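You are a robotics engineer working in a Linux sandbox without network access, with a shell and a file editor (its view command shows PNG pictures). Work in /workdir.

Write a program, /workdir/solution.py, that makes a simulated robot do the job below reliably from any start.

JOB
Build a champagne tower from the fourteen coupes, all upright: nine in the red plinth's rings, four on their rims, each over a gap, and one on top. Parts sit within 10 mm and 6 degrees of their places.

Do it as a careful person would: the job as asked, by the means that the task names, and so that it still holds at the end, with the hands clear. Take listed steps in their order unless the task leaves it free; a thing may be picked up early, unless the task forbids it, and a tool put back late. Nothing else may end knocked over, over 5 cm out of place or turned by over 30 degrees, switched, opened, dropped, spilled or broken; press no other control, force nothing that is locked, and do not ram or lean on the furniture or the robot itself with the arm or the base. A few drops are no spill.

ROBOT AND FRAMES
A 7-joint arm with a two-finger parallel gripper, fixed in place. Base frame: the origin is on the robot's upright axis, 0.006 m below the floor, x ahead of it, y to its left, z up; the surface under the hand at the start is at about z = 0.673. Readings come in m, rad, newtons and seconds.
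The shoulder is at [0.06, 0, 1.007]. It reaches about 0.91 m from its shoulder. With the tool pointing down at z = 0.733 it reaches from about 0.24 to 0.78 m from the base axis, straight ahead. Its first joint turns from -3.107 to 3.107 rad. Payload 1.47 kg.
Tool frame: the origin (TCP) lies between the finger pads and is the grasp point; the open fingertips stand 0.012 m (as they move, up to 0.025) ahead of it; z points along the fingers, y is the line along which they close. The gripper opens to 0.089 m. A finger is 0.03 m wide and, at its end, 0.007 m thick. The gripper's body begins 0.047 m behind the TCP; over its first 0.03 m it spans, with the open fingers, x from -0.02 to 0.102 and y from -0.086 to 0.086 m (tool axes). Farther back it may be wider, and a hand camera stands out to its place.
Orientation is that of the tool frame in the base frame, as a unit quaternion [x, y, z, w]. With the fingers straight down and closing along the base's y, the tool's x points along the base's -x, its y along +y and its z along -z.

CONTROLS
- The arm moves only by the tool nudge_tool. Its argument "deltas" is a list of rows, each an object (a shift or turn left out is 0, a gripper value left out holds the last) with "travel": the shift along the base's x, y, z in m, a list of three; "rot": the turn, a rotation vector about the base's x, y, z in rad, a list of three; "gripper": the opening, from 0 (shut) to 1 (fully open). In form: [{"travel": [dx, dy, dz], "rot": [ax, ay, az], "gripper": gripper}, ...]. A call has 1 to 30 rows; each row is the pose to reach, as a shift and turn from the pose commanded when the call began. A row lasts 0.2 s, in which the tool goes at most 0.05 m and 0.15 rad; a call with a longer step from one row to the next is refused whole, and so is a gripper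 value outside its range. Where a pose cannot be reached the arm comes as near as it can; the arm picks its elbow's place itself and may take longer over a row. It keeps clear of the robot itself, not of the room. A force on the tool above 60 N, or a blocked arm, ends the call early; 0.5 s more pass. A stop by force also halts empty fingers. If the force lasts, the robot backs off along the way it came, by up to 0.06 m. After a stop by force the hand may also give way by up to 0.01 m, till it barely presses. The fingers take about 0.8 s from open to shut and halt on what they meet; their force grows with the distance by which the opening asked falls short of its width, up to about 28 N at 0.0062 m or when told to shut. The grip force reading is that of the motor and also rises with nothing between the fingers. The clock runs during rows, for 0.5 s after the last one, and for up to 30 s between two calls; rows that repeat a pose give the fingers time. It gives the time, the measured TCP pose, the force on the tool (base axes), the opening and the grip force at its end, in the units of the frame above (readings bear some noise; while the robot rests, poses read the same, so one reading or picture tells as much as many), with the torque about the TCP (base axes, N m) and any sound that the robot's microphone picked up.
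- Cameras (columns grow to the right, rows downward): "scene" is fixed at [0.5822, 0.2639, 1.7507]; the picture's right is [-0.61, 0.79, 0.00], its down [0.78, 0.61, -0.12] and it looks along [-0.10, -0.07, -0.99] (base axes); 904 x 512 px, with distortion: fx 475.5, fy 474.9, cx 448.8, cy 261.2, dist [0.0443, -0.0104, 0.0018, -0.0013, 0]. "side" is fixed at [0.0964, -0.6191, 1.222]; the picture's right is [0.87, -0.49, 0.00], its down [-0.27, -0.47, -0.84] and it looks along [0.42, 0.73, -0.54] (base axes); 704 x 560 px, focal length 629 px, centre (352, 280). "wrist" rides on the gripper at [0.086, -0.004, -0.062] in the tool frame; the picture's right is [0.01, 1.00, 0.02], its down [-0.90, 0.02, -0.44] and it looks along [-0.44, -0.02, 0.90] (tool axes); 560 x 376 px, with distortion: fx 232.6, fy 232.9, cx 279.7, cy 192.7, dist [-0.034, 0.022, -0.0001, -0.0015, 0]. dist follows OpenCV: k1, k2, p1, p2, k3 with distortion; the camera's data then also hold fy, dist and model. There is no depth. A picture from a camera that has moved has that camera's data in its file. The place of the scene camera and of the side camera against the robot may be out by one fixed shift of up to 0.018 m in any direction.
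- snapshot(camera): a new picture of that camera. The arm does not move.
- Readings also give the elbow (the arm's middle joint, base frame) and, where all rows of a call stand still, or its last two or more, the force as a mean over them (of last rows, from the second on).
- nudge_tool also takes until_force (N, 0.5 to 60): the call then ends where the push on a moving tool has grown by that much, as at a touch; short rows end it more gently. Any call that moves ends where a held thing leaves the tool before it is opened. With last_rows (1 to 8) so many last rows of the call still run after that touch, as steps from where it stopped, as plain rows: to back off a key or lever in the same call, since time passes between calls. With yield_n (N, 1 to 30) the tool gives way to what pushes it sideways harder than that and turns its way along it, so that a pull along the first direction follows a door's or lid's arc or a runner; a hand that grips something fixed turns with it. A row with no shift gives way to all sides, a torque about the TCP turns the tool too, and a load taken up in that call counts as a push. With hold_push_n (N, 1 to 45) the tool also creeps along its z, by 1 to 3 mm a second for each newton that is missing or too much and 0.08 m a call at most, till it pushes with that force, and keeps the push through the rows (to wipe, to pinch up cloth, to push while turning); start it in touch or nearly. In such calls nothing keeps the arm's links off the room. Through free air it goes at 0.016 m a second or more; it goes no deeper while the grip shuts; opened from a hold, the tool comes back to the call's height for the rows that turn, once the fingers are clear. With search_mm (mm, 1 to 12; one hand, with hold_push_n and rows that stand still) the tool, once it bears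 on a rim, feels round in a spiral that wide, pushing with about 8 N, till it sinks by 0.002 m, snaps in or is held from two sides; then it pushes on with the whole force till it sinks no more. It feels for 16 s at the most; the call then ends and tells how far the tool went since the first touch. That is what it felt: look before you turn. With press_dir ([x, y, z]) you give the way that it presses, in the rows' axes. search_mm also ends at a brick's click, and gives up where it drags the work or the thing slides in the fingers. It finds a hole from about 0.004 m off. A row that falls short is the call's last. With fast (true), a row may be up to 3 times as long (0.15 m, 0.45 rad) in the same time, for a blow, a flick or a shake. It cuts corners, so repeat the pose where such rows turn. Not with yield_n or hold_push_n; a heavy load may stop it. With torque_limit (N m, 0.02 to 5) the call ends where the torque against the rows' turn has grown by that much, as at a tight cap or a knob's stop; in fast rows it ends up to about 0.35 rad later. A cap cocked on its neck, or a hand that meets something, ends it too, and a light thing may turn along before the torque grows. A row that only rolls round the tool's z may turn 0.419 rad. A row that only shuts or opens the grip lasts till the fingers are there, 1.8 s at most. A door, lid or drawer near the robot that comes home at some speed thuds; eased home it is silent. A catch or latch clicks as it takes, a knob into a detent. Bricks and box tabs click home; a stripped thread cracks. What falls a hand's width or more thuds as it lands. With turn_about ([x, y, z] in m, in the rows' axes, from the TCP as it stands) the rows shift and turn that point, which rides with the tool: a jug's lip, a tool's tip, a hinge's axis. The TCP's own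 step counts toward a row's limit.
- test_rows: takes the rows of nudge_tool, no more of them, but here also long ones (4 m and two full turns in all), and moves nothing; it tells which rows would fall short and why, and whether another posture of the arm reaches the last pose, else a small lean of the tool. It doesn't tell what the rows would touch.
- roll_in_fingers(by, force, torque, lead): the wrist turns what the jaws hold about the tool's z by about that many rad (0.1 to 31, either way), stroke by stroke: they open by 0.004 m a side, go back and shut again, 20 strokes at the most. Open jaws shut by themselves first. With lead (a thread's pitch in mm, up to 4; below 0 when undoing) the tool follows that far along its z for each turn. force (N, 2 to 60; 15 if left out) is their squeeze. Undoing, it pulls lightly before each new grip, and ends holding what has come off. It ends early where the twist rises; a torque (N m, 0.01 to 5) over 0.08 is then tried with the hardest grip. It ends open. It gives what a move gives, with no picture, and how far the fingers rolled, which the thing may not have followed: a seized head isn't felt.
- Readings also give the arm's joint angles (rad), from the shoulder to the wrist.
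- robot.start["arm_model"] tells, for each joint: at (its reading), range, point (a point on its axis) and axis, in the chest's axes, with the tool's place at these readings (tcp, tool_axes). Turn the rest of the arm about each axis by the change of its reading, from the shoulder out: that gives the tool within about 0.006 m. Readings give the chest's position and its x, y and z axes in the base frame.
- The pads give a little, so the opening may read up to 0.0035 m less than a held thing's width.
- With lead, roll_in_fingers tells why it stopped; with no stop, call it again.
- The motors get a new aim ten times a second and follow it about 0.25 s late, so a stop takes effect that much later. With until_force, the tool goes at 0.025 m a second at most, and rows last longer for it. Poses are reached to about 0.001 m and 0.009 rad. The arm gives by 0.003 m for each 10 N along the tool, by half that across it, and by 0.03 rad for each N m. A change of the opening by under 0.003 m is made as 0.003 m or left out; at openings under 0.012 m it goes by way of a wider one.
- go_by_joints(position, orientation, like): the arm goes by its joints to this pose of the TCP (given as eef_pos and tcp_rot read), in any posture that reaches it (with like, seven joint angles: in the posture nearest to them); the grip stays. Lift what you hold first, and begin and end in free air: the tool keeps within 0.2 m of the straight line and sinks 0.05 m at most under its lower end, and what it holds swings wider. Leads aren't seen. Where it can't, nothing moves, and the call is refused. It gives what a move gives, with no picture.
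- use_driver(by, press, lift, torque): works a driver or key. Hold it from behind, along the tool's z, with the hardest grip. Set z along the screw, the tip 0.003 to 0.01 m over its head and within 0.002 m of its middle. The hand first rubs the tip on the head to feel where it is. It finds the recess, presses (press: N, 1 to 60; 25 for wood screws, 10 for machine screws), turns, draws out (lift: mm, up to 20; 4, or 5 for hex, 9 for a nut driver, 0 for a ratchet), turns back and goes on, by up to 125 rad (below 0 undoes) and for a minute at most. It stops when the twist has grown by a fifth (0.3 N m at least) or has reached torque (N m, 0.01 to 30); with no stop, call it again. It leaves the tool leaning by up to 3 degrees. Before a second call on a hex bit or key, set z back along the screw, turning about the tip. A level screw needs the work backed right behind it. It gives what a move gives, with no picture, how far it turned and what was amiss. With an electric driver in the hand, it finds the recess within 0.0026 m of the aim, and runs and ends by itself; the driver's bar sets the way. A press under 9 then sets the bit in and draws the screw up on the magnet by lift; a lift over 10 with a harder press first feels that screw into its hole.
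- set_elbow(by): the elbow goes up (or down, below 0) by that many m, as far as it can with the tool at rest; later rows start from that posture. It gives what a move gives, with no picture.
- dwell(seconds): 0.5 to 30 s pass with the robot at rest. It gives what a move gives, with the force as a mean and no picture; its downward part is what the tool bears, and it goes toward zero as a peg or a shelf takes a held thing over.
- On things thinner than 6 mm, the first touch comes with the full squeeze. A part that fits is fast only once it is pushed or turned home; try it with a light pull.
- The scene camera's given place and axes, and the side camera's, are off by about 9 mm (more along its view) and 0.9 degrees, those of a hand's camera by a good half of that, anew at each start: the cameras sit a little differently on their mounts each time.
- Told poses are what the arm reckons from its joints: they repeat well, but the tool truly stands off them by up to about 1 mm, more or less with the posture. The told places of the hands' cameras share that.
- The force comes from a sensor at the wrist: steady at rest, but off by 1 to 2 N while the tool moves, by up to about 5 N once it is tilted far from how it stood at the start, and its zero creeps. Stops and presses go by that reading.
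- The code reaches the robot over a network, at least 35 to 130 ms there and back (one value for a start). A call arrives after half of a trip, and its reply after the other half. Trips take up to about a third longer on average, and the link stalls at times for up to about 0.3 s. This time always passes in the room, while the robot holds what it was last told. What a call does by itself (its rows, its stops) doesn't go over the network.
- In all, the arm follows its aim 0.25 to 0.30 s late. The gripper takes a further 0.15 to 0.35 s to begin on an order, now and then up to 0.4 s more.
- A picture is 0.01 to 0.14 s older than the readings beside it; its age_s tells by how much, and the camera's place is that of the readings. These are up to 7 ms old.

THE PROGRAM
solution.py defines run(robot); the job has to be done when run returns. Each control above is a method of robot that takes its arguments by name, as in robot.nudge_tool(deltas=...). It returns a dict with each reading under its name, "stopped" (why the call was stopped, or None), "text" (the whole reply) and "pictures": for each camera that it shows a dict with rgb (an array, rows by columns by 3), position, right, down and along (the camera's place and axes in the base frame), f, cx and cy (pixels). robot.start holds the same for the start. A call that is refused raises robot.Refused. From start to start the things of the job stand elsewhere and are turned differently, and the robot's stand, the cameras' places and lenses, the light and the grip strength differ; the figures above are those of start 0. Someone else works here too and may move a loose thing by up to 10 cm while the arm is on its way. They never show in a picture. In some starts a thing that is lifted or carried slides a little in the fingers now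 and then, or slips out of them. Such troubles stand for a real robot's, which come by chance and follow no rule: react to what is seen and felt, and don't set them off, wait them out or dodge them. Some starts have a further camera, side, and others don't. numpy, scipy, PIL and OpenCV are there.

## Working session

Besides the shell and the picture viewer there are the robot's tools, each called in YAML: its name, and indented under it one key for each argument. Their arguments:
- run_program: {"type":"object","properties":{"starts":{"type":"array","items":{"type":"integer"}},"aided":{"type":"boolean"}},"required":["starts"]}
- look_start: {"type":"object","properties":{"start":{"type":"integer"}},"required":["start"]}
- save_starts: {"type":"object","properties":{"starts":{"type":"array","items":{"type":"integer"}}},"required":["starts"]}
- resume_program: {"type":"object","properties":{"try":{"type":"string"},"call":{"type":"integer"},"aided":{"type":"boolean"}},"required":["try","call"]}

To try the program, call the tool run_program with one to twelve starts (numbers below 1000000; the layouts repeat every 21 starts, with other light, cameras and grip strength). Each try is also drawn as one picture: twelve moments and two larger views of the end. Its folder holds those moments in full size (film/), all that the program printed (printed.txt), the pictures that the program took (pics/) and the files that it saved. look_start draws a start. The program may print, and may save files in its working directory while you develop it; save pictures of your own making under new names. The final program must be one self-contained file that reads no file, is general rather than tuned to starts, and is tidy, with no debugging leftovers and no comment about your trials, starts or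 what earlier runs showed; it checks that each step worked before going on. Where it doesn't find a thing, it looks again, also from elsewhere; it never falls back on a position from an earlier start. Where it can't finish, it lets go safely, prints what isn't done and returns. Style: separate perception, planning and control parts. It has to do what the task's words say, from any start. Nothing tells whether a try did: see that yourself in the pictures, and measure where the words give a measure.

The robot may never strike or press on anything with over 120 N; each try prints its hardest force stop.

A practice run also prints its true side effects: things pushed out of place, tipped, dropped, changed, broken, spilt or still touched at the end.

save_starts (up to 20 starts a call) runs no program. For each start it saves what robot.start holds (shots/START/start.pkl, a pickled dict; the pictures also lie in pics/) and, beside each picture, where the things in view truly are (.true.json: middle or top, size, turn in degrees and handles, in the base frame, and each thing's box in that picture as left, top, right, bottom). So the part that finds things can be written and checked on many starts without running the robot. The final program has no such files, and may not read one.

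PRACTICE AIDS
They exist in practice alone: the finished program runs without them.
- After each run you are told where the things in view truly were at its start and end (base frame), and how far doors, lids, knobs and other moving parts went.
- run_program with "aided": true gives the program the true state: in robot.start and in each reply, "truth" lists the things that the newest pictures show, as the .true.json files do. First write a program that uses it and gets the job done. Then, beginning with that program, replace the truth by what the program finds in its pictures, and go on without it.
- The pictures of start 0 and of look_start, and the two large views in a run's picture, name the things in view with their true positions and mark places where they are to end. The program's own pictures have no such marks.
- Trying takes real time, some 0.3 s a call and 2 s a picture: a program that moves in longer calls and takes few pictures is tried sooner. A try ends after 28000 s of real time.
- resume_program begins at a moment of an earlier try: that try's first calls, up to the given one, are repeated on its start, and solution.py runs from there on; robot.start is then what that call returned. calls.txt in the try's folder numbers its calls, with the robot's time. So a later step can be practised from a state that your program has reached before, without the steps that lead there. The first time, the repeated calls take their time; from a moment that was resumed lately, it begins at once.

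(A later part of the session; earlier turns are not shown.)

```bash
cd /workdir && cat src/d_control.py src/e_task.py
```

```text
# ------------------------------------------------------------------- control

class Arm:
    """Moves the tool and keeps track of the pose that is commanded."""

    def __init__(self, robot):
        self.robot, self.reading = robot, robot.start
        self.kinematics = Kinematics(robot.start)
        self.aim = self.pose

    @property
    def pose(self):
        return Pose(np.array(self.reading["eef_pos"]), Rotation.from_quat(self.reading["tcp_rot"]).as_matrix())

    @property
    def joints(self):
        return np.array(self.reading["joint angles"])

    @property
    def side(self):
        """The way that the hand is twisted, 1 or -1."""
        return 1 if self.joints[-1] < 0 else -1

    @property
    def opening(self):
        return self.reading["opening"]

    @property
    def pinching(self):
        return 0.002 < self.opening < 0.016 and self.reading["grip_force"] > 5

    def arrived(self, goal):
        """Tells whether the last call reached its goal, and takes up where it left the arm."""
        near = (np.linalg.norm(self.pose.place - goal.place) < 0.004
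                and np.linalg.norm(turn_between(self.pose.axes, goal.axes)) < 0.03)
        there = near and not self.reading["stopped"]
        self.aim = goal if there else self.pose
        return there

    def follow(self, poses, opening=None, **options):
        for first in range(0, len(poses), 30):
            part = poses[first:first + 30]
            rows = [{"travel": (pose.place - self.aim.place).tolist(),
                     "rot": turn_between(self.aim.axes, pose.axes).tolist()} for pose in part]
            if opening is not None:
                rows[0]["gripper"] = opening / FULL_OPENING
            self.reading = self.robot.nudge_tool(deltas=rows, **options)
            if not self.arrived(part[-1]):
                return False
        return True

    @staticmethod
    def line(start, goal, step):
        shift, rotation = goal.place - start.place, turn_between(start.axes, goal.axes)
        count = int(max(np.linalg.norm(shift) / step, np.linalg.norm(rotation) / 0.1)) + 1
        return [Pose(start.place + t * shift, turn(t * rotation) @ start.axes) for t in np.arange(1, count + 1) / count]

    def through(self, stages):
        """Poses that lead from the aim through the stages (pose, step)."""
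        starts = [self.aim] + [pose for pose, _ in stages]
        return [pose for start, stage in zip(starts, stages) for pose in self.line(start, *stage)]

    def try_move(self, goal, step):
        """Goes straight to the goal and settles there; tells whether it arrived."""
        return self.follow(self.line(self.aim, goal, step) + [goal])

    def move(self, goal, step=0.03):
        if not self.try_move(goal, step):
            raise self.cut_short()

    def cut_short(self):
        return Setback(f"a move ended early ({self.reading['stopped'] or 'out of reach'})")

    def feel(self, stages, force):
        """Goes through the stages (pose, step) until something pushes back; tells whether it did."""
        if not self.follow(self.through(stages), until_force=force) and not self.reading["stopped"]:
            raise self.cut_short()
        return bool(self.reading["stopped"])

    def weigh(self, pose):
        """The upward force on the tool once it rests at this pose."""
        self.follow([pose] * 4)
        return self.reading.get("mean force", self.reading["ft_force"])[2]

    def touch_down(self, depth, step=0.00035):
        """Sinks by tiny steps until something takes over a part of the load's weight; tells whether it did."""
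        forces = [self.weigh(self.aim)]
        for _ in range(round(depth / step)):
            limit = np.median(forces) + 0.4
            forces.append(self.weigh(self.aim.shifted(-step * UP)))
            if forces[-1] > limit and self.weigh(self.aim) > limit:
                return True
        return False

    def swing(self, goal):
        """A long move by the joints, which keeps the elbow up; by rows along the same way if that is refused."""
        joints = self.kinematics.solve(goal)
        try:
            self.reading = self.robot.go_by_joints(position=goal.place.tolist(), like=joints.tolist(),
                                                   orientation=Rotation.from_matrix(goal.axes).as_quat().tolist())
            there = self.arrived(goal)
        except self.robot.Refused:
            way = [self.kinematics.forward(posture)[0] for posture in postures(self.joints, joints, 0.15)[1:-1]]
            there = self.follow(self.through([(pose, 0.03) for pose in way + [goal, goal]]))
        if not there:
            raise self.cut_short()

    def set_opening(self, opening):
        self.follow([self.aim] * 2, opening)

    def rest(self):
        self.reading = self.robot.dwell(seconds=0.5)


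class HandCamera:
    """Takes calibrated views in which the fingers are masked."""

    def __init__(self, arm):
        self.arm, self.error = arm, np.zeros(9)
        self.mount = arm.pose.inverse() @ View(arm.reading["pictures"]["wrist"]).told

    def tool(self, view):
        return view.told @ self.mount.inverse()

    def look(self):
        view = View(self.arm.robot.snapshot(camera="wrist")["pictures"]["wrist"], self.error)
        inner = self.arm.opening / 2
        tip = FINGERTIP + 0.002 - 0.012 * (self.arm.opening / FULL_OPENING) ** 2
        for side, (thickness, back) in product((1, -1), ((0.008, 0), (0.014, 0.018), (0.022, 0.04))):
            corners = product((-0.016, 0.016), side * (inner + np.array([-0.001, thickness])), (tip - back, -0.04))
            view.hide(self.tool(view).point(list(corners)))
        return view


# ---------------------------------------------------------------------- task

SEEN = 0.25         # the least edge support at which a thing counts as seen
IN_PLACE = 0.0085   # how far off its place a coupe may stay
WELL_SET = 0.004    # a coupe that is set down farther off gets a second try

# Viewpoints: the hand's twist and the leans to try (degrees), and the camera's distance.
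PLINTH_VIEWS = [(135, (0,), 0.42), (100, (-15, 0), 0.30), (60, (0, 15), 0.29), (45, (35, 20), 0.42),
                (0, (0, 15), 0.30), (0, (45, 35), 0.34), (-45, (35, 20), 0.30), (-70, (0, 15), 0.44),
                (-100, (-15, 0), 0.40), (-135, (0,), 0.29), (-120, (-10, 0, 15), 0.5), (-80, (-10, 0, 15), 0.35),
                (80, (-10, 0, 15), 0.5), (120, (-10, 0, 15), 0.35)]
CLOSE_VIEWS = [(twist, (0, 20, 40, 60), 0.3) for twist in (120, 70, 30, -30, -70, -120)]
# Rounds over the table: the distance from the shoulder, the hand's twist, and bearings from the plinth's (degrees).
TABLE_ROUNDS = [(0.52, 90, (-45, -20, 20, 45)), (0.7, 35, (-50, -25, 0, 25, 50)), (0.36, 90, (-60, -30, 0, 30, 60))]


@dataclass(frozen=True, eq=False)
class Load:
    """The coupe in the fingers, in the tool frame: the middle of its rim, its axis
    and the pinched point; and the grip by which it was taken."""
    rim: np.ndarray
    axis: np.ndarray
    pinch: np.ndarray
    grip: Grip

    @classmethod
    def seated(cls, grip, shape):
        """As it should sit in this grip."""
        coupe = grip.pose(np.zeros(3), 0.0, shape).inverse()
        return cls(coupe.place, coupe.axes[:, 2], coupe.place * [1, 0, 1], grip)

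    def balls(self, shape):
        across = unit(np.cross(self.axis, [0, 1, 0]))
        spokes = turn(np.outer(np.arange(8) * np.pi / 4, self.axis)) @ across
        points = np.vstack([self.rim - depth * shape.height * self.axis + width * shape.radius * spokes
                            for depth, width in ((0.2, 1.05), (1.0, 0.9))])
        return np.column_stack([points, np.zeros(len(points))])

    def upright_at(self, rim, axes):
        """The tool's pose, as near these axes as can be, that holds it upright with its rim there."""
        axes = turn_onto(axes @ self.axis, UP) @ axes
        return Pose(rim - axes @ self.rim, axes)


class Builder:
    """Keeps track of the plinth and the coupes, and builds the tower tier by tier."""

    def __init__(self, robot):
        self.robot, self.arm = robot, Arm(robot)
        self.camera = HandCamera(self.arm)
        self.plinth, self.shape = None, Shape(0.08, 0.1)
        self.planner = Planner(self.arm.kinematics, self.shape, self.arm.pose.place[2] - 0.1)
        self.loose = []    # rims of the coupes that are still to be used
        self.fallen = []   # rims and axes of the coupes that lie on their sides
        self.tower = {}    # slot -> rim, as last seen
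        self.spots = []    # places from which coupes were taken
        self.doubted = []  # places where a single view seemed to show a further coupe
        self.set_twice = set()
        self.load = None

    # Moving and looking

    def standing(self, but=None):
        return [rim for rim in self.loose + list(self.tower.values()) if rim is not but]

    @property
    def carried(self):
        """Balls that cover the hand and what it holds."""
        return np.vstack([HAND] + ([self.load.balls(self.shape)] if self.load else []))

    @property
    def missing(self):
        return max(0, COUPES - len(self.standing()) - len(self.fallen) - bool(self.load))

    def travel(self, goal):
        route = self.planner.route(self.arm.joints, self.arm.aim, goal, self.carried, self.standing())
        if route is None:
            raise Setback("there is no free way")
        if np.linalg.norm(route[0].place - self.arm.aim.place) > 0.002:
            self.arm.move(route[0])
        self.arm.swing(route[1])
        if np.linalg.norm(route[1].place - goal.place) > 0.002:
            self.arm.move(goal)
        else:
            self.arm.rest()

    def views_of(self, target, viewpoints):
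        """Views of the target from those of the viewpoints where the arm can stand."""
        views = []
        for viewpoint in viewpoints:
            pose = self.planner.viewpoint(self.camera.mount, target, *viewpoint, self.carried, self.standing())
            try:
                if pose:
                    self.travel(pose)
                    views.append(self.camera.look())
            except Setback as reason:
                print(f"Leaving out a view: {reason}.")
        return views

    def from_this_side(self, viewpoints):
        """The viewpoints, mirrored so that they begin where the hand is twisted now."""
        return [(self.arm.side * twist, leans, distance) for twist, leans, distance in viewpoints]

    # Finding the plinth and the coupes

    def plinth_guesses(self):
        """Where to look for the plinth: at what is red in the first pictures, then all over the table."""
        z = self.robot.start["eef_pos"][2] - 0.29
        pictures = self.robot.start["pictures"]
        views = [View(pictures[name]) for name in ("scene", "wrist", "side") if name in pictures]
        patches = [(view, red_patch(view)) for view in views]
        return ([view.on_level(pixel, z)[0] for view, pixel in patches if pixel is not None]
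                + [at_height(self.arm.kinematics.shoulder + 0.48 * level(b), z) for b in (0.4, 1.0, -0.2, -0.8)])

    def first_sighting(self):
        viewpoints = self.from_this_side([(twist, (0, 15, 30), 0.45) for twist in (120, 70)])
        for guess, viewpoint in product(self.plinth_guesses(), viewpoints):
            for _ in range(2):
                views = self.views_of(guess, [viewpoint])
                pixel = red_patch(views[0]) if views else None
                if pixel is None:
                    break
                sighting = find_rings(views[0])
                if sighting:
                    return sighting
                guess = views[0].on_level(pixel, guess[2])[0]
        raise Setback("the plinth is nowhere to be seen")

    def locate_plinth(self):
        """Finds the plinth and calibrates the camera on its rings; gives the views that agree."""
        sightings = [self.first_sighting()]
        self.plinth = sightings[0].plinth
        for viewpoint in 3 * self.from_this_side(PLINTH_VIEWS):
            sighting = next(map(find_rings, self.views_of(self.plinth.centre, [viewpoint])), None)
            if sighting is None:
                continue
            sightings.append(sighting)
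            self.plinth, self.camera.error, misfit = calibrate(sightings)
            if misfit > 0.6:
                print("Looking again: the views of the plinth do not agree.")
                sightings, self.plinth, self.camera.error = [sighting], sighting.plinth, np.zeros(9)
            elif len(sightings) >= 3:
                self.planner.floor = self.plinth.centre[2] + 0.11
            ranges = [np.linalg.norm(s.view.pose.place - self.plinth.centre) for s in sightings]
            if len(sightings) >= (9 if np.ptp(ranges) > 0.09 else 14):
                break
        if len(sightings) < 4:
            raise Setback("the plinth's rings can't be made out")
        return [sighting.view for sighting in sightings]

    def rim_places(self, centre, reach, step=0.004):
        """Where the rim of a loose coupe can be, on the table or on the plinth."""
        rims = at_height(centre, self.plinth.centre[2] + self.shape.height) + square(reach, step)
        rims = rims[(apart(rims, centre) < reach) & (apart(rims, self.arm.kinematics.shoulder) < 1.0)]
        for rim in self.tower.values():
            rims = rims[(apart(rims, rim) > 1.8 * self.shape.radius) | (rims[:, 2] < rim[2] - 0.03)]
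        rims[self.plinth.distance(rims) > 0, 2] -= self.shape.plinth_height
        return rims

    def note(self, slot, rim):
        """Counts a coupe seen at a slot as part of the tower, or as loose if it has to be moved again."""
        borne = all(other in self.tower for other in SLOTS if other.bears(slot))
        if borne and apart(rim, self.plinth.point(slot.cell)) < IN_PLACE:
            self.tower[slot] = rim
        else:
            self.loose.append(rim)

    def read_tower(self, views):
        """Replaces all that is known by what the views show on the plinth.
        Coupes under others are faint, so they count as moved only where that is plain to see."""
        plinth, support = fit_plinth(views, self.plinth, 0.16)
        if support > SEEN:
            self.plinth = plinth
        seen = {}
        for slot in reversed(SLOTS):
            place = slot.rim(self.plinth, self.shape)
            rim, support = fit_standing(views, self.shape, place, 0.02)
            if any(slot.bears(other) for other in seen):
                moved = support > max(0.8 * SEEN, fit_standing(views, self.shape, place, 0.002)[1] + 0.08)
                seen[slot] = rim if moved else place
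            elif support > SEEN or (slot in self.tower and support > 0.7 * SEEN):
                seen[slot] = rim if support > SEEN else place
        self.tower, self.loose = {}, []
        for slot in reversed(seen):
            self.note(slot, seen[slot])

    def read_table(self, views):
        """Adds the coupes that the views show anywhere else."""
< truncated lines 323-341 >
...rm = self.arm.kinematics
        middle, ahead = at_height(arm.shoulder, self.plinth.centre[2]), arm.bearing(self.plinth.centre)
        leans, distance = (0, 15, 35, 55), np.clip(arm.shoulder[2] + 0.24 - middle[2], 0.3, 0.43)
        for radius, twist, bearings in TABLE_ROUNDS:
            yield [(middle + radius * level(ahead + way * np.radians(bearing)), [(way * twist, leans, distance)])
                   for way, bearing in product((self.arm.side, -self.arm.side), bearings)]
        yield [(rim, CLOSE_VIEWS[1:-1]) for rim in former if not among(rim, self.loose)]

    def survey(self, views=(), trust_table=False):
        """Looks at the tower, and over more and more of the table while coupes are missing."""
        former = [rim for rim in self.loose if self.plinth.distance(rim) > 0]
        top = max([rim[2] for rim in self.standing()] + [self.planner.floor])
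        middle = at_height(self.plinth.centre, top - 0.07)
        views = list(views) or self.views_of(middle, self.from_this_side(CLOSE_VIEWS))
        self.read_tower(views)
        if trust_table:
            self.loose += former
        else:
            self.fallen = []
        for targets in self.search_rounds(former):
            if not self.missing:
                return
            views += [view for target in targets for view in self.views_of(*target)]
            self.read_tower(views)
            self.read_table(views)
        if self.missing:
            self.read_fallen(views)

    def explore(self):
        views = self.locate_plinth()
        self.shape = measure_shape(views, self.plinth)
        rims_z = self.plinth.centre[2] - self.shape.plinth_height + self.shape.height
        self.planner = Planner(self.arm.kinematics, self.shape, rims_z)
        self.survey(views)

    # Checking

    def check_around(self, view, rim):
        """No coupe but the known ones may stand on the table near this place.
        A single view can mislead, so each place raises doubt only once."""
        reach = 2 * self.shape.radius + 0.035
        places = self.rim_places(rim, 1.6 * reach)
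        for other, support in find_standing([view], self.shape, places[self.plinth.distance(places) > 0], 6):
            if support > 1.3 * SEEN and apart(other, rim) < reach and not among(other, self.standing() + self.doubted):
                self.doubted.append(other)
                raise Setback("another coupe has come to stand in the way")

    def check_plinth(self, view):
        if fit_plinth([view], self.plinth, 0.13)[1] > max(SEEN, refine_plinth([view], self.plinth)[1] + 0.1):
            raise Setback("the plinth is not where it was")

    def check_load(self):
        """Measures how the coupe sits in the fingers; gives the view."""
        for spread, least in (((0.0015, 0.06), 1.3 * SEEN), ((0.004, 0.18), SEEN)):
            if not self.arm.pinching:
                raise Setback("the coupe has left the fingers")
            view = self.camera.look()
            tool, load = self.camera.tool(view), self.load
            rim, axis, support = fit_held(view, self.shape, tool.point(load.rim), tool.axes @ load.axis,
                                          tool.point(load.pinch), spread)
            if support > least:
                self.load = replace(load, rim=tool.inverse().point(rim), axis=axis @ tool.axes)
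                return view
        raise Setback("the coupe can't be made out in the fingers")

    # Handling one coupe

    def take(self, rim, approach):
        """Takes a coupe that stands."""
        pose = approach.grip.pose(rim, approach.heading, self.shape)
        self.planner.tried.append(np.r_[rim, pose.place])
        self.arm.set_opening(approach.grip.opening)
        self.travel(pose.shifted((approach.grip.depth(self.shape) + HEADROOM) * UP))
        view = self.camera.look()
        seen, support = fit_standing([view], self.shape, rim, 0.012)
        if support < SEEN or apart(seen, rim) > 0.006:
            raise Setback("a coupe is not where it was")
        self.check_around(view, rim)
        self.pinch(pose.shifted(seen - rim), UP, approach.grip)
        self.spots.append(seen)
        self.loose = [other for other in self.loose if other is not rim]
        self.lift_off()

    def take_fallen(self, rim, axis, grip, pose):
        """Takes a coupe that lies on its side."""
        front = pose.shifted((grip.depth(self.shape) + 0.01) * axis)
        self.arm.set_opening(PINCH_OPENING)
        self.travel(front.at_height(self.planner.floor + 2 * HEADROOM))
        if self.arm.feel([(front, 0.005)], 3.0):
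            raise Setback("the hand met something on its way down")
        seen, _, support = fit_lying([self.camera.look()], self.shape, rim, axis)
        if support < SEEN or apart(seen, rim) > 0.008:
            raise Setback("a fallen coupe is not where it was")
        self.pinch(pose.shifted(seen - rim), axis, grip)
        self.fallen = [other for other in self.fallen if other[0] is not rim]
        self.lift_off()

    def pinch(self, pose, axis, grip):
        """Brings the fingers over the bowl's wall along the coupe's axis, and shuts them."""
        front = pose.shifted((grip.depth(self.shape) + 0.01) * axis)
        if not self.arm.feel([(front, 0.005), (pose, 0.004)], 3.0):
            self.arm.set_opening(0.0)
            if self.arm.pinching:
                self.load = Load.seated(replace(grip, short=0.0), self.shape)
                return
            self.arm.set_opening(max(grip.opening, self.arm.opening + 0.006))
        self.arm.move(front, 0.005)
        raise Setback("the fingers did not get hold of the bowl's wall")

    def lift_off(self):
        """Lifts a little and checks that the coupe has come along, then lifts it clear."""
        self.arm.move(self.arm.aim.shifted(0.015 * UP), 0.005)
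        self.check_load()
        self.lift()

    def rise(self):
        """How far the coupe in the fingers has to go up to pass over its neighbours."""
        top = placed(self.arm.aim, self.load.balls(self.shape))[:, 2].min() + self.shape.height
        return self.planner.over(at_height(self.arm.aim.point(self.load.rim), top), self.standing())

    def lift(self):
        if self.rise() > 0.002:
            self.arm.move(self.planner.raised(self.arm.aim, self.arm.aim.place[2] + self.rise()), 0.02)

    def hover(self, rim, approach):
        """The pose that holds the coupe upright over a place, clear of the neighbours."""
        axes = hand_axes(approach.heading, approach.grip.lean)
        return self.load.upright_at(rim + self.planner.over(rim, self.standing()) * UP, axes)

    def carry(self, rim, approach):
        """Brings the coupe over a place; gives the view from there."""
        self.travel(self.hover(rim, approach))
        return self.check_load()

    def lower(self, rim, stages, force):
        """Brings the coupe straight over a place and down by stages (height over the place, step);
        tells whether it met something."""
        pose = self.load.upright_at(rim, self.arm.aim.axes)
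        way = [(pose.shifted(height * UP), step) for height, step in stages]
        return self.arm.feel([(pose.at_height(self.arm.aim.place[2]), 0.003)] + way, force)

    def set_down(self, rim):
        """Lowers the coupe from over a place until its foot just bears there."""
        def check():
            view = self.check_load()
            if self.plinth.distance(rim) < 0:
                self.check_plinth(view)

        if self.arm.aim.point(self.load.rim)[2] - rim[2] > 0.045:
            if self.lower(rim, [(0.028, 0.005)], 3.0):
                raise Setback("the coupe met something on its way down")
            check()
        for play in (0.0028, 0.0035, 0.0045, 0.0055):
            touched = self.lower(rim, [(0.010, 0.004), (0.0045, 0.001)], 1.8) or self.arm.touch_down(0.011)
            check()
            held = self.arm.pose.point(self.load.rim)
            foot = held - self.shape.height * self.arm.pose.axes @ self.load.axis
            if touched and apart(foot, rim) < play and max(held[2] - rim[2], apart(foot, held)) < play + 0.0015:
                return
            self.arm.move(self.arm.aim.shifted(0.012 * UP), 0.004)
            self.check_load()
        raise Setback("the coupe would not sit down in its place")

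    def let_go(self, rim):
        """Opens a little and slides off the wall; goes down again if the coupe comes along.
        Gives its rim as seen from above."""
        low, across = self.arm.aim, self.arm.aim.axes[:, 1]
        along_wall, depth = unit(UP - across * across[2]), self.load.grip.depth(self.shape)
        self.arm.set_opening(self.arm.opening + 0.0055)
        self.load = None
        for _ in range(5):
            for rise, step in ((0.008, 0.002), (depth + HEADROOM, 0.008)):
                self.arm.try_move(low.shifted(rise * along_wall), step)
                view = self.camera.look()
                (seen, stands), (_, hangs) = (fit_standing([view], self.shape, rim + z * UP, 0.015) for z in (0, rise))
                if stands < max(SEEN, hangs):
                    break
            else:
                return seen
            self.arm.feel([(low.shifted(-0.001 * along_wall), 0.002)], 2.0)
        self.loose.append(rim)
        raise Setback("the coupe is not seen where it was set down")

    # Building

    def fetch(self, rims, places):
        """Takes the first of the coupes that can be brought to one of the places."""
        for rim, place in product(rims, places):
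            approaches = self.planner.transfer(rim, place, self.standing(but=rim))
            if approaches:
                return self.take(rim, approaches[0])
        raise Setback("no coupe can be brought to the next place")

    def deliverable(self, places):
        """The first of the places to which the held coupe can be brought, and how."""
        for place, limit in product(places, (EASY_STRETCH, FULL_STRETCH)):
            approach = self.planner.approach(place, self.load.grip, self.standing(), limit)
            if approach:
                return place, approach
        raise Setback("the coupe can't be brought to a place in this grip")

    def free_spots(self):
        """Places on the table that are known to be free, the handiest first."""
        taken = self.standing() + [rim - part * self.shape.height * axis
                                   for rim, axis in self.fallen for part in (0.2, 0.8)]
        free = [spot for spot in self.spots if self.plinth.distance(spot) > self.shape.radius
                and all(apart(spot, other) > 2.3 * self.shape.radius for other in taken)]
        return sorted(free, key=lambda spot: self.planner.urgency(spot, self.plinth))

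    def put_aside(self):
        spot, approach = self.deliverable(self.free_spots())
        self.lift()
        self.check_around(self.carry(spot, approach), spot)
        self.set_down(spot)
        self.loose.append(self.let_go(spot))

    def stand_up_fallen(self):
        """Stands up those of the fallen coupes for which there is room by now."""
        for rim, axis in self.fallen:
            grip, pose = self.planner.pickup(rim, axis, self.plinth, self.standing()) or (None, None)
            if grip and any(self.planner.approach(spot, grip, self.standing()) for spot in self.free_spots()):
                self.take_fallen(rim, axis, grip, pose)
                self.put_aside()

    def put_in(self, slot):
        target = slot.rim(self.plinth, self.shape)
        self.check_plinth(self.carry(*self.deliverable([target])))
        self.set_down(target)
        rim = self.let_go(target)
        askew = apart(rim, target) > WELL_SET and slot != SLOTS[-1] and slot not in self.set_twice
        if askew and self.planner.transfer(rim, target, self.standing()):
            self.set_twice.add(slot)
            self.loose.append(rim)
        else:
            self.note(slot, rim)

    def fill(self, slot):
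        """Brings a coupe to the slot, first any that stands astray on the plinth.
        Where several do, they are taken off it from the top down."""
        queue = sorted(self.loose, key=lambda rim: -self.planner.urgency(rim, self.plinth))
        astray = [rim for rim in queue if self.plinth.distance(rim) < 0]
        crowded = len(astray) + bool(self.load) > 1
        if not self.load:
            self.fetch(astray[:1] or queue, self.free_spots() if crowded else [slot.rim(self.plinth, self.shape)])
        if crowded:
            self.put_aside()
        else:
            self.put_in(slot)

    def back_off(self):
        """Brings the hand, with whatever it still holds, up and clear of the rims."""
        self.arm.rest()
        if not self.arm.pinching:
            self.load = None
        rise = self.rise() if self.load else 0.06
        self.arm.try_move(self.planner.raised(self.arm.aim, self.arm.aim.place[2] + rise), 0.01)

    def recover(self):
        """Frees the hand and takes stock anew."""
        self.back_off()
        try:
            if self.load:
                self.put_aside()
        except Setback as reason:
            print(f"Putting the coupe aside did not work: {reason}.")
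            self.back_off()
        self.survey()

    def build(self):
        self.explore()
        setbacks = 0
        for _ in range(4 * COUPES):
            free = [slot for slot in SLOTS if slot not in self.tower]
            if not free:
                return
            slot = self.planner.next_slot(free, self.plinth)
            try:
                if not self.load:
                    self.stand_up_fallen()
                self.fill(slot)
                setbacks = 0
                if all(other in self.tower for other in SLOTS if other.tier == slot.tier):
                    self.survey(trust_table=True)
            except Setback as reason:
                setbacks += 1
                if setbacks > 3:
                    raise
                print(f"Looking again: {reason}.")
                self.recover()
        raise Setback("the coupes would not stay in their places")

    def give_up(self):
        """Stands a held coupe on the table by feel, and brings the hand clear."""
        self.back_off()
        if self.load:
            spot, approach = self.deliverable(self.free_spots())
            self.travel(self.hover(spot, approach))
            self.lower(spot, [(0.015, 0.004), (-0.01, 0.001)], 2.5)
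            self.arm.set_opening(PINCH_OPENING)
            self.back_off()


def run(robot):
    builder = Builder(robot)
    try:
        builder.build()
        print("The tower stands.")
    except (Setback, robot.Refused) as reason:
        print(f"Not done: {reason}. The tower lacks {COUPES - len(builder.tower)} of its {COUPES} coupes "
              f"({len(builder.fallen)} fallen over, {builder.missing} not found).")
        try:
            builder.give_up()
        except (Setback, robot.Refused) as reason:
            print(f"Not done: the hand is not clear; {reason}.")
```

run_program:
  starts: [3,8,10,12,19]
  aided: true

```text
start 3: the program ran to its end; ended at 274 s after 187 calls; force stops 0; side effects: none; picture: runs/030_start3/film.png
truly, at the start (base frame, m): red plinth middle [0.659, 0.19, 0.699], turned 79.0 degrees; champagne coupe middle [0.396, 0.72, 0.74], turned 22.0 degrees; champagne coupe middle [0.441, 0.131, 0.74], turned -107.0 degrees; champagne coupe middle [0.722, 0.46, 0.74], turned -40.0 degrees; champagne coupe middle [0.428, -0.163, 0.74], turned 99.0 degrees; champagne coupe middle [0.593, 0.649, 0.74], turned -157.0 degrees; champagne coupe middle [0.606, -0.245, 0.74], turned -116.0 degrees; champagne coupe middle [0.4, 0.295, 0.74], turned -39.0 degrees; champagne coupe middle [0.403, -0.061, 0.74], turned -70.0 degrees; champagne coupe middle [0.471, 0.572, 0.74], turned 79.0 degrees; champagne coupe middle [0.524, -0.042, 0.74], turned -99.0 degrees; champagne coupe middle [0.565, 0.441, 0.74], turned -86.0 degrees; champagne coupe middle [0.645, -0.067, 0.74], turned -7.0 degrees; champagne coupe middle [0.356, 0.549, 0.74], turned -70.0 degrees; champagne coupe middle [0.473, -0.32, 0.74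], turned 22.0 degrees
truly, at the end (base frame, m): red plinth middle [0.659, 0.19, 0.699], turned 79.0 degrees; champagne coupe middle [0.677, 0.279, 0.756], turned -33.0 degrees; champagne coupe middle [0.441, 0.131, 0.74], turned -107.0 degrees; champagne coupe middle [0.765, 0.261, 0.756], turned -86.0 degrees; champagne coupe middle [0.428, -0.163, 0.74], turned 99.0 degrees; champagne coupe middle [0.749, 0.175, 0.756], turned -168.0 degrees; champagne coupe middle [0.606, -0.245, 0.74], turned -116.0 degrees; champagne coupe middle [0.4, 0.295, 0.74], turned -39.0 degrees; champagne coupe middle [0.403, -0.061, 0.74], turned -70.0 degrees; champagne coupe middle [0.732, 0.086, 0.756], turned 34.0 degrees; champagne coupe middle [0.524, -0.042, 0.74], turned -99.0 degrees; champagne coupe middle [0.565, 0.441, 0.74], turned -86.0 degrees; champagne coupe middle [0.645, -0.067, 0.74], turned -7.0 degrees; champagne coupe middle [0.356, 0.549, 0.74], turned -70.0 degrees; champagne coupe middle [0.473, -0.32, 0.74], turned 22.0 degrees
END OF TEST
The tower stands.

start 8: the program ran to its end; ended at 291 s after 199 calls; force stops 0; side effects: none; picture: runs/030_start8/film.png
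truly, at the start (base frame, m): red plinth middle [0.454, 0.294, 0.8], turned 1.0 degrees; champagne coupe middle [0.273, 0.466, 0.839], turned 142.0 degrees; champagne coupe middle [0.259, 0.195, 0.839], turned 159.0 degrees; champagne coupe middle [0.385, 0.488, 0.839], turned 1.0 degrees; champagne coupe middle [0.444, 0.063, 0.839], turned -82.0 degrees; champagne coupe middle [0.678, 0.409, 0.839], turned 69.0 degrees; champagne coupe middle [0.575, 0.033, 0.839], turned 19.0 degrees; champagne coupe middle [0.314, 0.579, 0.839], turned -86.0 degrees; champagne coupe middle [0.341, 0.092, 0.839], turned -133.0 degrees; champagne coupe middle [0.423, 0.628, 0.839], turned -92.0 degrees; champagne coupe middle [0.325, -0.042, 0.839], turned 105.0 degrees; champagne coupe middle [0.586, 0.703, 0.839], turned 16.0 degrees; champagne coupe middle [0.451, -0.071, 0.839], turned 76.0 degrees; champagne coupe middle [0.532, 0.49, 0.839], turned 159.0 degrees; champagne coupe middle [0.553, -0.072, 0.839], turned 66.0 degrees
truly, at the end (base frame, m): red plinth middle [0.454, 0.294, 0.8], turned 1.0 degrees; champagne coupe middle [0.542, 0.21, 0.854], turned 119.0 degrees; champagne coupe middle [0.259, 0.195, 0.839], turned 159.0 degrees; champagne coupe middle [0.385, 0.488, 0.839], turned 1.0 degrees; champagne coupe middle [0.444, 0.063, 0.839], turned -82.0 degrees; champagne coupe middle [0.539, 0.297, 0.854], turned 83.0 degrees; champagne coupe middle [0.575, 0.033, 0.839], turned 19.0 degrees; champagne coupe middle [0.314, 0.579, 0.839], turned -86.0 degrees; champagne coupe middle [0.341, 0.092, 0.839], turned -133.0 degrees; champagne coupe middle [0.452, 0.381, 0.854], turned -87.0 degrees; champagne coupe middle [0.325, -0.042, 0.839], turned 105.0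 degrees; champagne coupe middle [0.54, 0.382, 0.854], turned -64.0 degrees; champagne coupe middle [0.451, -0.071, 0.839], turned 76.0 degrees; champagne coupe middle [0.532, 0.49, 0.839], turned 159.0 degrees; champagne coupe middle [0.553, -0.072, 0.839], turned 66.0 degrees
END OF TEST
The tower stands.

start 10: the program ran to its end; ended at 727 s after 518 calls; force stops 0; side effects: none; picture: runs/030_start10/film.png
truly, at the start (base frame, m): red plinth middle [0.535, 0.001, 0.742], turned -170.0 degrees; champagne coupe middle [0.34, 0.093, 0.781], turned 27.0 degrees; champagne coupe middle [0.41, -0.204, 0.781], turned 168.0 degrees; champagne coupe middle [0.649, 0.339, 0.781], turned 148.0 degrees; champagne coupe middle [0.335, -0.119, 0.781], turned -103.0 degrees; champagne coupe middle [0.383, 0.476, 0.781], turned -55.0 degrees; champagne coupe middle [0.562, -0.193, 0.781], turned -94.0 degrees; champagne coupe middle [0.238, 0.33, 0.781], turned 78.0 degrees; champagne coupe middle [0.381, -0.364, 0.781], turned -45.0 degrees; champagne coupe middle [0.287, 0.204, 0.781], turned -113.0 degrees; champagne coupe middle [0.472, -0.336, 0.781], turned 58.0 degrees; champagne coupe middle [0.548, 0.248, 0.781], turned 110.0 degrees; champagne coupe middle [0.639, -0.316, 0.781], turned -52.0 degrees; champagne coupe middle [0.24, 0.429, 0.781], turned 2.0 degrees; champagne coupe middle [0.601, -0.427, 0.781], turned 31.0 degrees
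truly, at the end (base frame, m): red plinth middle [0.535, 0.001, 0.742], turned -170.0 degrees; champagne coupe middle [0.34, 0.093, 0.781], turned 27.0 degrees; champagne coupe middle [0.41, -0.204, 0.781], turned 168.0 degrees; champagne coupe middle [0.612, -0.055, 0.797], turned 89.0 degrees; champagne coupe middle [0.335, -0.119, 0.781], turned -103.0 degrees; champagne coupe middle [0.383, 0.476, 0.781], turned -55.0 degrees; champagne coupe middle [0.595, -0.004, 0.803], turned -90.0 degrees; champagne coupe middle [0.238, 0.33, 0.781], turned 78.0 degrees; champagne coupe middle [0.381, -0.364, 0.781], turned -45.0 degrees; champagne coupe middle [0.287, 0.204, 0.781], turned -113.0 degrees; champagne coupe middle [0.472, -0.336, 0.781], turned 58.0 degrees; champagne coupe middle [0.548, -0.068, 0.798], turned 79.0 degrees; champagne coupe middle [0.639, -0.316, 0.781], turned -52.0 degrees; champagne coupe middle [0.24, 0.429, 0.781], turned 2.0 degrees; champagne coupe middle [0.592, 0.084, 0.797], turned 67.0 degrees
Looking again: the coupe is not seen where it was set down.
Looking again: the coupe would not sit down in its place.
Putting the coupe aside did not work: the coupe can't be made out in the fingers.
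END OF TEST
The tower stands.

start 12: the program ran to its end; ended at 321 s after 216 calls; force stops 0; side effects: none; picture: runs/030_start12/film.png
truly, at the start (base frame, m): red plinth middle [0.4, 0.165, 0.839], turned 50.0 degrees; champagne coupe middle [0.166, 0.237, 0.887], turned 25.0 degrees; champagne coupe middle [0.457, -0.073, 0.887], turned 152.0 degrees; champagne coupe middle [0.295, 0.345, 0.887], turned -74.0 degrees; champagne coupe middle [0.638, 0.3, 0.887], turned -156.0 degrees; champagne coupe middle [0.471, 0.359, 0.887], turned 164.0 degrees; champagne coupe middle [0.629, 0.096, 0.887], turned 50.0 degrees; champagne coupe middle [0.102, 0.323, 0.887], turned 133.0 degrees; champagne coupe middle [0.611, -0.17, 0.887], turned 96.0 degrees; champagne coupe middle [0.204, 0.615, 0.887], turned 80.0 degrees; champagne coupe middle [0.591, -0.019, 0.887], turned 137.0 degrees; champagne coupe middle [0.327, 0.457, 0.887], turned 37.0 degrees; champagne coupe middle [0.75, 0.196, 0.887], turned 45.0 degrees; champagne coupe middle [0.014, 0.474, 0.887], turned -155.0 degrees; champagne coupe middle [0.744, -0.034, 0.887], turned -21.0 degrees
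truly, at the end (base frame, m): red plinth middle [0.4, 0.165, 0.839], turned 50.0 degrees; champagne coupe middle [0.166, 0.237, 0.887], turned 25.0 degrees; champagne coupe middle [0.457, -0.073, 0.887], turned 152.0 degrees; champagne coupe middle [0.295, 0.345, 0.887], turned -74.0 degrees; champagne coupe middle [0.456, 0.235, 0.906], turned 176.0 degrees; champagne coupe middle [0.471, 0.359, 0.887], turned 164.0 degrees; champagne coupe middle [0.629, 0.096, 0.887], turned 50.0 degrees; champagne coupe middle [0.102, 0.323, 0.887], turned 133.0 degrees; champagne coupe middle [0.611, -0.17, 0.887], turned 96.0 degrees; champagne coupe middle [0.204, 0.615, 0.887], turned 80.0 degrees; champagne coupe middle [0.465, 0.113, 0.906], turned 170.0 degrees; champagne coupe middle [0.327, 0.457, 0.887], turned 37.0 degrees; champagne coupe middle [0.52, 0.179, 0.906], turned 4.0 degrees; champagne coupe middle [0.014, 0.474, 0.887], turned -155.0 degrees; champagne coupe middle [0.391, 0.289, 0.906], turned -22.0 degrees
END OF TEST
The tower stands.

start 19: the program ran to its end; ended at 314 s after 205 calls; force stops 0; side effects: none; picture: runs/030_start19/film.png
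truly, at the start (base frame, m): red plinth middle [0.431, 0.109, 0.856], turned -47.0 degrees; champagne coupe middle [0.093, 0.234, 0.902], turned -39.0 degrees; champagne coupe middle [0.528, -0.144, 0.902], turned -154.0 degrees; champagne coupe middle [0.521, 0.408, 0.902], turned 139.0 degrees; champagne coupe middle [0.884, -0.064, 0.902], turned -81.0 degrees; champagne coupe middle [0.186, 0.174, 0.902], turned 46.0 degrees; champagne coupe middle [0.685, 0.0, 0.902], turned 129.0 degrees; champagne coupe middle [0.258, 0.316, 0.902], turned -153.0 degrees; champagne coupe middle [0.58, -0.275, 0.902], turned -141.0 degrees; champagne coupe middle [0.192, 0.526, 0.902], turned -53.0 degrees; champagne coupe middle [0.694, -0.188, 0.902], turned 130.0 degrees; champagne coupe middle [0.351, 0.46, 0.902], turned -169.0 degrees; champagne coupe middle [0.681, 0.216, 0.902], turned -170.0 degrees; champagne coupe middle [0.024, 0.409, 0.902], turned 140.0 degrees; champagne coupe middle [0.779, -0.265, 0.902], turned 94.0 degrees
truly, at the end (base frame, m): red plinth middle [0.431, 0.109, 0.856], turned -47.0 degrees; champagne coupe middle [0.093, 0.234, 0.902], turned -39.0 degrees; champagne coupe middle [0.528, -0.144, 0.902], turned -154.0 degrees; champagne coupe middle [0.521, 0.408, 0.902], turned 139.0 degrees; champagne coupe middle [0.564, 0.104, 0.92], turned -88.0 degrees; champagne coupe middle [0.186, 0.174, 0.902], turned 46.0 degrees; champagne coupe middle [0.496, 0.039, 0.92], turned 125.0 degrees; champagne coupe middle [0.258, 0.316, 0.902], turned -153.0 degrees; champagne coupe middle [0.58, -0.275, 0.902], turned -141.0 degrees; champagne coupe middle [0.192, 0.526, 0.902], turned -53.0 degrees; champagne coupe middle [0.694, -0.188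, 0.902], turned 130.0 degrees; champagne coupe middle [0.351, 0.46, 0.902], turned -169.0 degrees; champagne coupe middle [0.437, 0.243, 0.92], turned -157.0 degrees; champagne coupe middle [0.024, 0.409, 0.902], turned 140.0 degrees; champagne coupe middle [0.503, 0.174, 0.92], turned 117.0 degrees
END OF TEST
The tower stands.
```

```bash
cd /workdir && cat src/z_debug.py lg.sh sumr.sh; for s in 3 8 10 12 19; do echo == $s; grep -v '^ *$' runs/030_start$s/printed.txt | cut -c1-210 | head -$([ $s = 10 ] && echo 110 || echo 0); done
```

```text
# ---- development harness (not part of the final file)
import pickle, time, builtins, traceback
_out = open('out.txt', 'w'); _LOG = []; _S = {'truth': None, 't': 0, 'n': 0}
def _p(*a): builtins.print('%4d %6.1f' % (_S['n'], _S['t']), *a, file=_out, flush=True)
def print(*a): _p('PRINT', *a); builtins.print(*a)
def _mm(x): return np.round(np.asarray(x) * 1000, 1).tolist()
class _Robot:
    def __init__(s, r): s.r = r; s.start = r.start; s.Refused = r.Refused
    def __getattr__(s, name):
        def call(**kw):
            _S['n'] += 1
            try: o = getattr(s.r, name)(**kw)
            except s.Refused as e: _p('REFUSED', name, e, kw if name != 'nudge_tool' else ''); raise
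            if 'time' in o: _S['t'] = o['time']; _S['last'] = {k: o[k] for k in ('eef_pos', 'tcp_rot', 'opening')}
            if 'time' in o: _S.setdefault('trace', []).append(dict(n=_S['n'], name=name, **{k: o.get(k) for k in ('time', 'eef_pos', 'tcp_rot', 'opening', 'truth', 'ft_force', 'moment')}))
            if name == 'snapshot':
                _S['truth'] = o.get('truth'); pic = dict(o['pictures'][kw['camera']]); pic['rgb'] = cv2.imencode('.png', pic['rgb'])[1]
                _LOG.append(dict(n=_S['n'], pic=pic, truth=o.get('truth'), **_S.get('last', {})))
            elif 'quiet' in _S and not o['stopped'] and 'heard' not in o: _S['quiet'].append(o['mean force'][2])
            elif 'time' in o and name != 'dwell':
                extra = {k: v for k, v in o.items() if k not in ('stopped', 'text', 'time', 'eef_pos', 'tcp_rot', 'ft_force', 'moment', 'opening', 'grip_force', 'joint angles', 'elbow', 'chest position', 'chest axes', 'truth', 'pictures', 'mean force') and 'joints allow' not in k and 'stopped in' not in k}
                _p('  .', name[:5], kw.get('until_force', ''), o['eef_pos'], 'F', o['ft_force'], 'op', o['opening'], 'q', np.round(o['joint angles'], 1).tolist(), (o['stopped'] or '')[:90], 'EXTRA %s' % extra if extra else '')
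            return o
        return call
def _near(p):
    if not _S['truth']: return ''
    t = min((t for t in _S['truth'] if 'coupe' in t['name']), key=lambda t: np.linalg.norm(np.array(t['centre']) - p), default=None)
    return t and 'true-est %s tilt %s' % (_mm(np.array(t['centre']) - p), t['tilt'])
def _wrap(owner, name, after):
    f = owner[name] if isinstance(owner, dict) else getattr(owner, name)
    def g(*a, **k):
        r = f(*a, **k); after(r, *a, **k); return r
    if isinstance(owner, dict): owner[name] = g
    else: setattr(owner, name, g)
_wrap(globals(), 'calibrate', lambda r, s: _p('cal', len(s), _mm(r[0].centre), round(r[0].pitch, 4), _mm(r[1][:7]), round(r[2], 2)))
_wrap(globals(), 'measure_shape', lambda r, *a: _p('SHAPE', r))
_wrap(globals(), 'find_standing', lambda r, v, *a: _p('found', len(v), [round(float(s), 2) for _, s in r]))
def _pl(r, v, p, reach):
    t = [t['centre'][:2] + [t['yaw'] % 90] for t in _S['truth'] or [] if 'plinth' in t['name']]
    _p('plinth', len(v), _mm(r[0].centre - p.centre)[:2], 'sup %.2f here %.2f' % (r[1], refine_plinth(v, p)[1]), _mm(r[0].centre), round(np.degrees(r[0].yaw) % 90, 1), t)
_wrap(globals(), 'fit_plinth', _pl)
_wrap(globals(), 'fit_standing', lambda r, v, sh, rim, reach=0: reach > 0.008 and _p('stand', len(v), reach, _mm(r[0] - rim), 'sup %.2f' % r[1], _near(r[0] - sh.height / 2 * UP)))
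_wrap(globals(), 'fit_held', lambda r, v, sh, rim, ax, *a: _p('held moved', _mm(r[0] - rim), 'turned %.1f tilt %.1f sup %.2f' % (np.degrees(np.arccos(min(1, r[1] @ ax))), np.degrees(np.arccos(min(1, r[1][2]))), r[2]), _near(r[0] - sh.height / 2 * r[1])))
_wrap(globals(), 'fit_lying', lambda r, v, sh, rim, ax: _p('lying', len(v), _mm(r[0]), _mm(r[0] - rim), np.round(r[1], 2), 'sup %.2f' % r[2], _near(r[0] - sh.height / 2 * r[1])))
_wrap(Planner, 'pickup', lambda r, pl, rim, ax, *a: _p('PICKUP', _mm(rim), np.round(ax, 2), r and (r[0], np.round(r[1].axes[2], 2))))
_take = Builder.take
def _t(b, rim, ap):
    _p('CHOOSE', len(b.tower), _mm(rim), 'lean %.0f side %d short %.2f' % (np.degrees(ap.grip.lean), ap.grip.side, ap.grip.short), 'tw', round(np.degrees(wrap(ap.heading - b.arm.kinematics.bearing(rim)))), 'cost %.2f' % ap.cost); return _take(b, rim, ap)
Builder.take = _t
_td = Arm.touch_down
def _d(a, depth):
    _S['quiet'] = []; z = a.pose.place[2]
    try: r = _td(a, depth)
    finally: f = _S.pop('quiet')
    _p('TOUCH', r, 'sank %.1f' % (1000 * (z - a.pose.place[2])), np.round(np.array(f[-4:]) - np.median(f), 2).tolist()); return r
Arm.touch_down = _d
_wrap(Builder, '__init__', lambda r, b, *a: _S.update(b=b))
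_run = run
def run(robot):
    t = time.time()
    try: _run(_Robot(robot))
    finally:
        b = _S['b']; _p('END real %.0f' % (time.time() - t))
        if robot.start.get('truth'):
            tr = robot.snapshot(camera='scene')['truth']; pl = [t for t in tr if 'plinth' in t['name']][0]; cs = [t for t in tr if 'coupe' in t['name']]; H = cs[0]['size'][2]
            P = Plinth(np.array(pl['centre']) + H / 12 * UP, b.plinth.yaw + wrap(4 * (np.radians(pl['yaw']) - b.plinth.yaw)) / 4, 0.303 * pl['size'][0])
            _p('RESULT', len(cs), 'H %.4f/%.4f' % (b.shape.height, H), 'off', [round(1000 * min(np.linalg.norm(P.point(s.cell) + (s.tier + 0.5) * H * UP - t['centre']) for t in cs)) for s in SLOTS], 'tilt', max(t['tilt'] for t in cs))
        pickle.dump(dict(log=_LOG, trace=_S.get('trace'), error=b.camera.error, plinth=b.plinth and (b.plinth.centre, b.plinth.yaw, b.plinth.pitch), height=b.shape.height, mount=(b.camera.mount.place, b.camera.mount.axes)), open('log.pkl', 'wb'))
#!/bin/bash
awk -v a=$2 -v b=$3 '$1>=a && $1<=b' /workdir/runs/$1/out.txt | sed -E 's/stopped in row ([0-9]+): the force on the tool changed.*/TOUCH r\1/; s/; the commanded.*//; s/, /,/g; s/ +/ /g' | cut -c1-${4:-170}
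#!/bin/bash
n=${1:-$(ls /workdir/runs | tail -1 | cut -d_ -f1)}
for d in $(ls -dv /workdir/runs/${n}_*); do echo "== $(basename $d)"; grep -E 'PRINT|REFUSED|RESULT|END|heard|left the tool' $d/out.txt | sed -E 's/\. (nudge|go_by).* op / op /' | cut -c1-170; done
== 3
== 8
== 10
Looking again: the coupe is not seen where it was set down.
Looking again: the coupe would not sit down in its place.
Putting the coupe aside did not work: the coupe can't be made out in the fingers.
END OF TEST
The tower stands.
== 12
== 19
```

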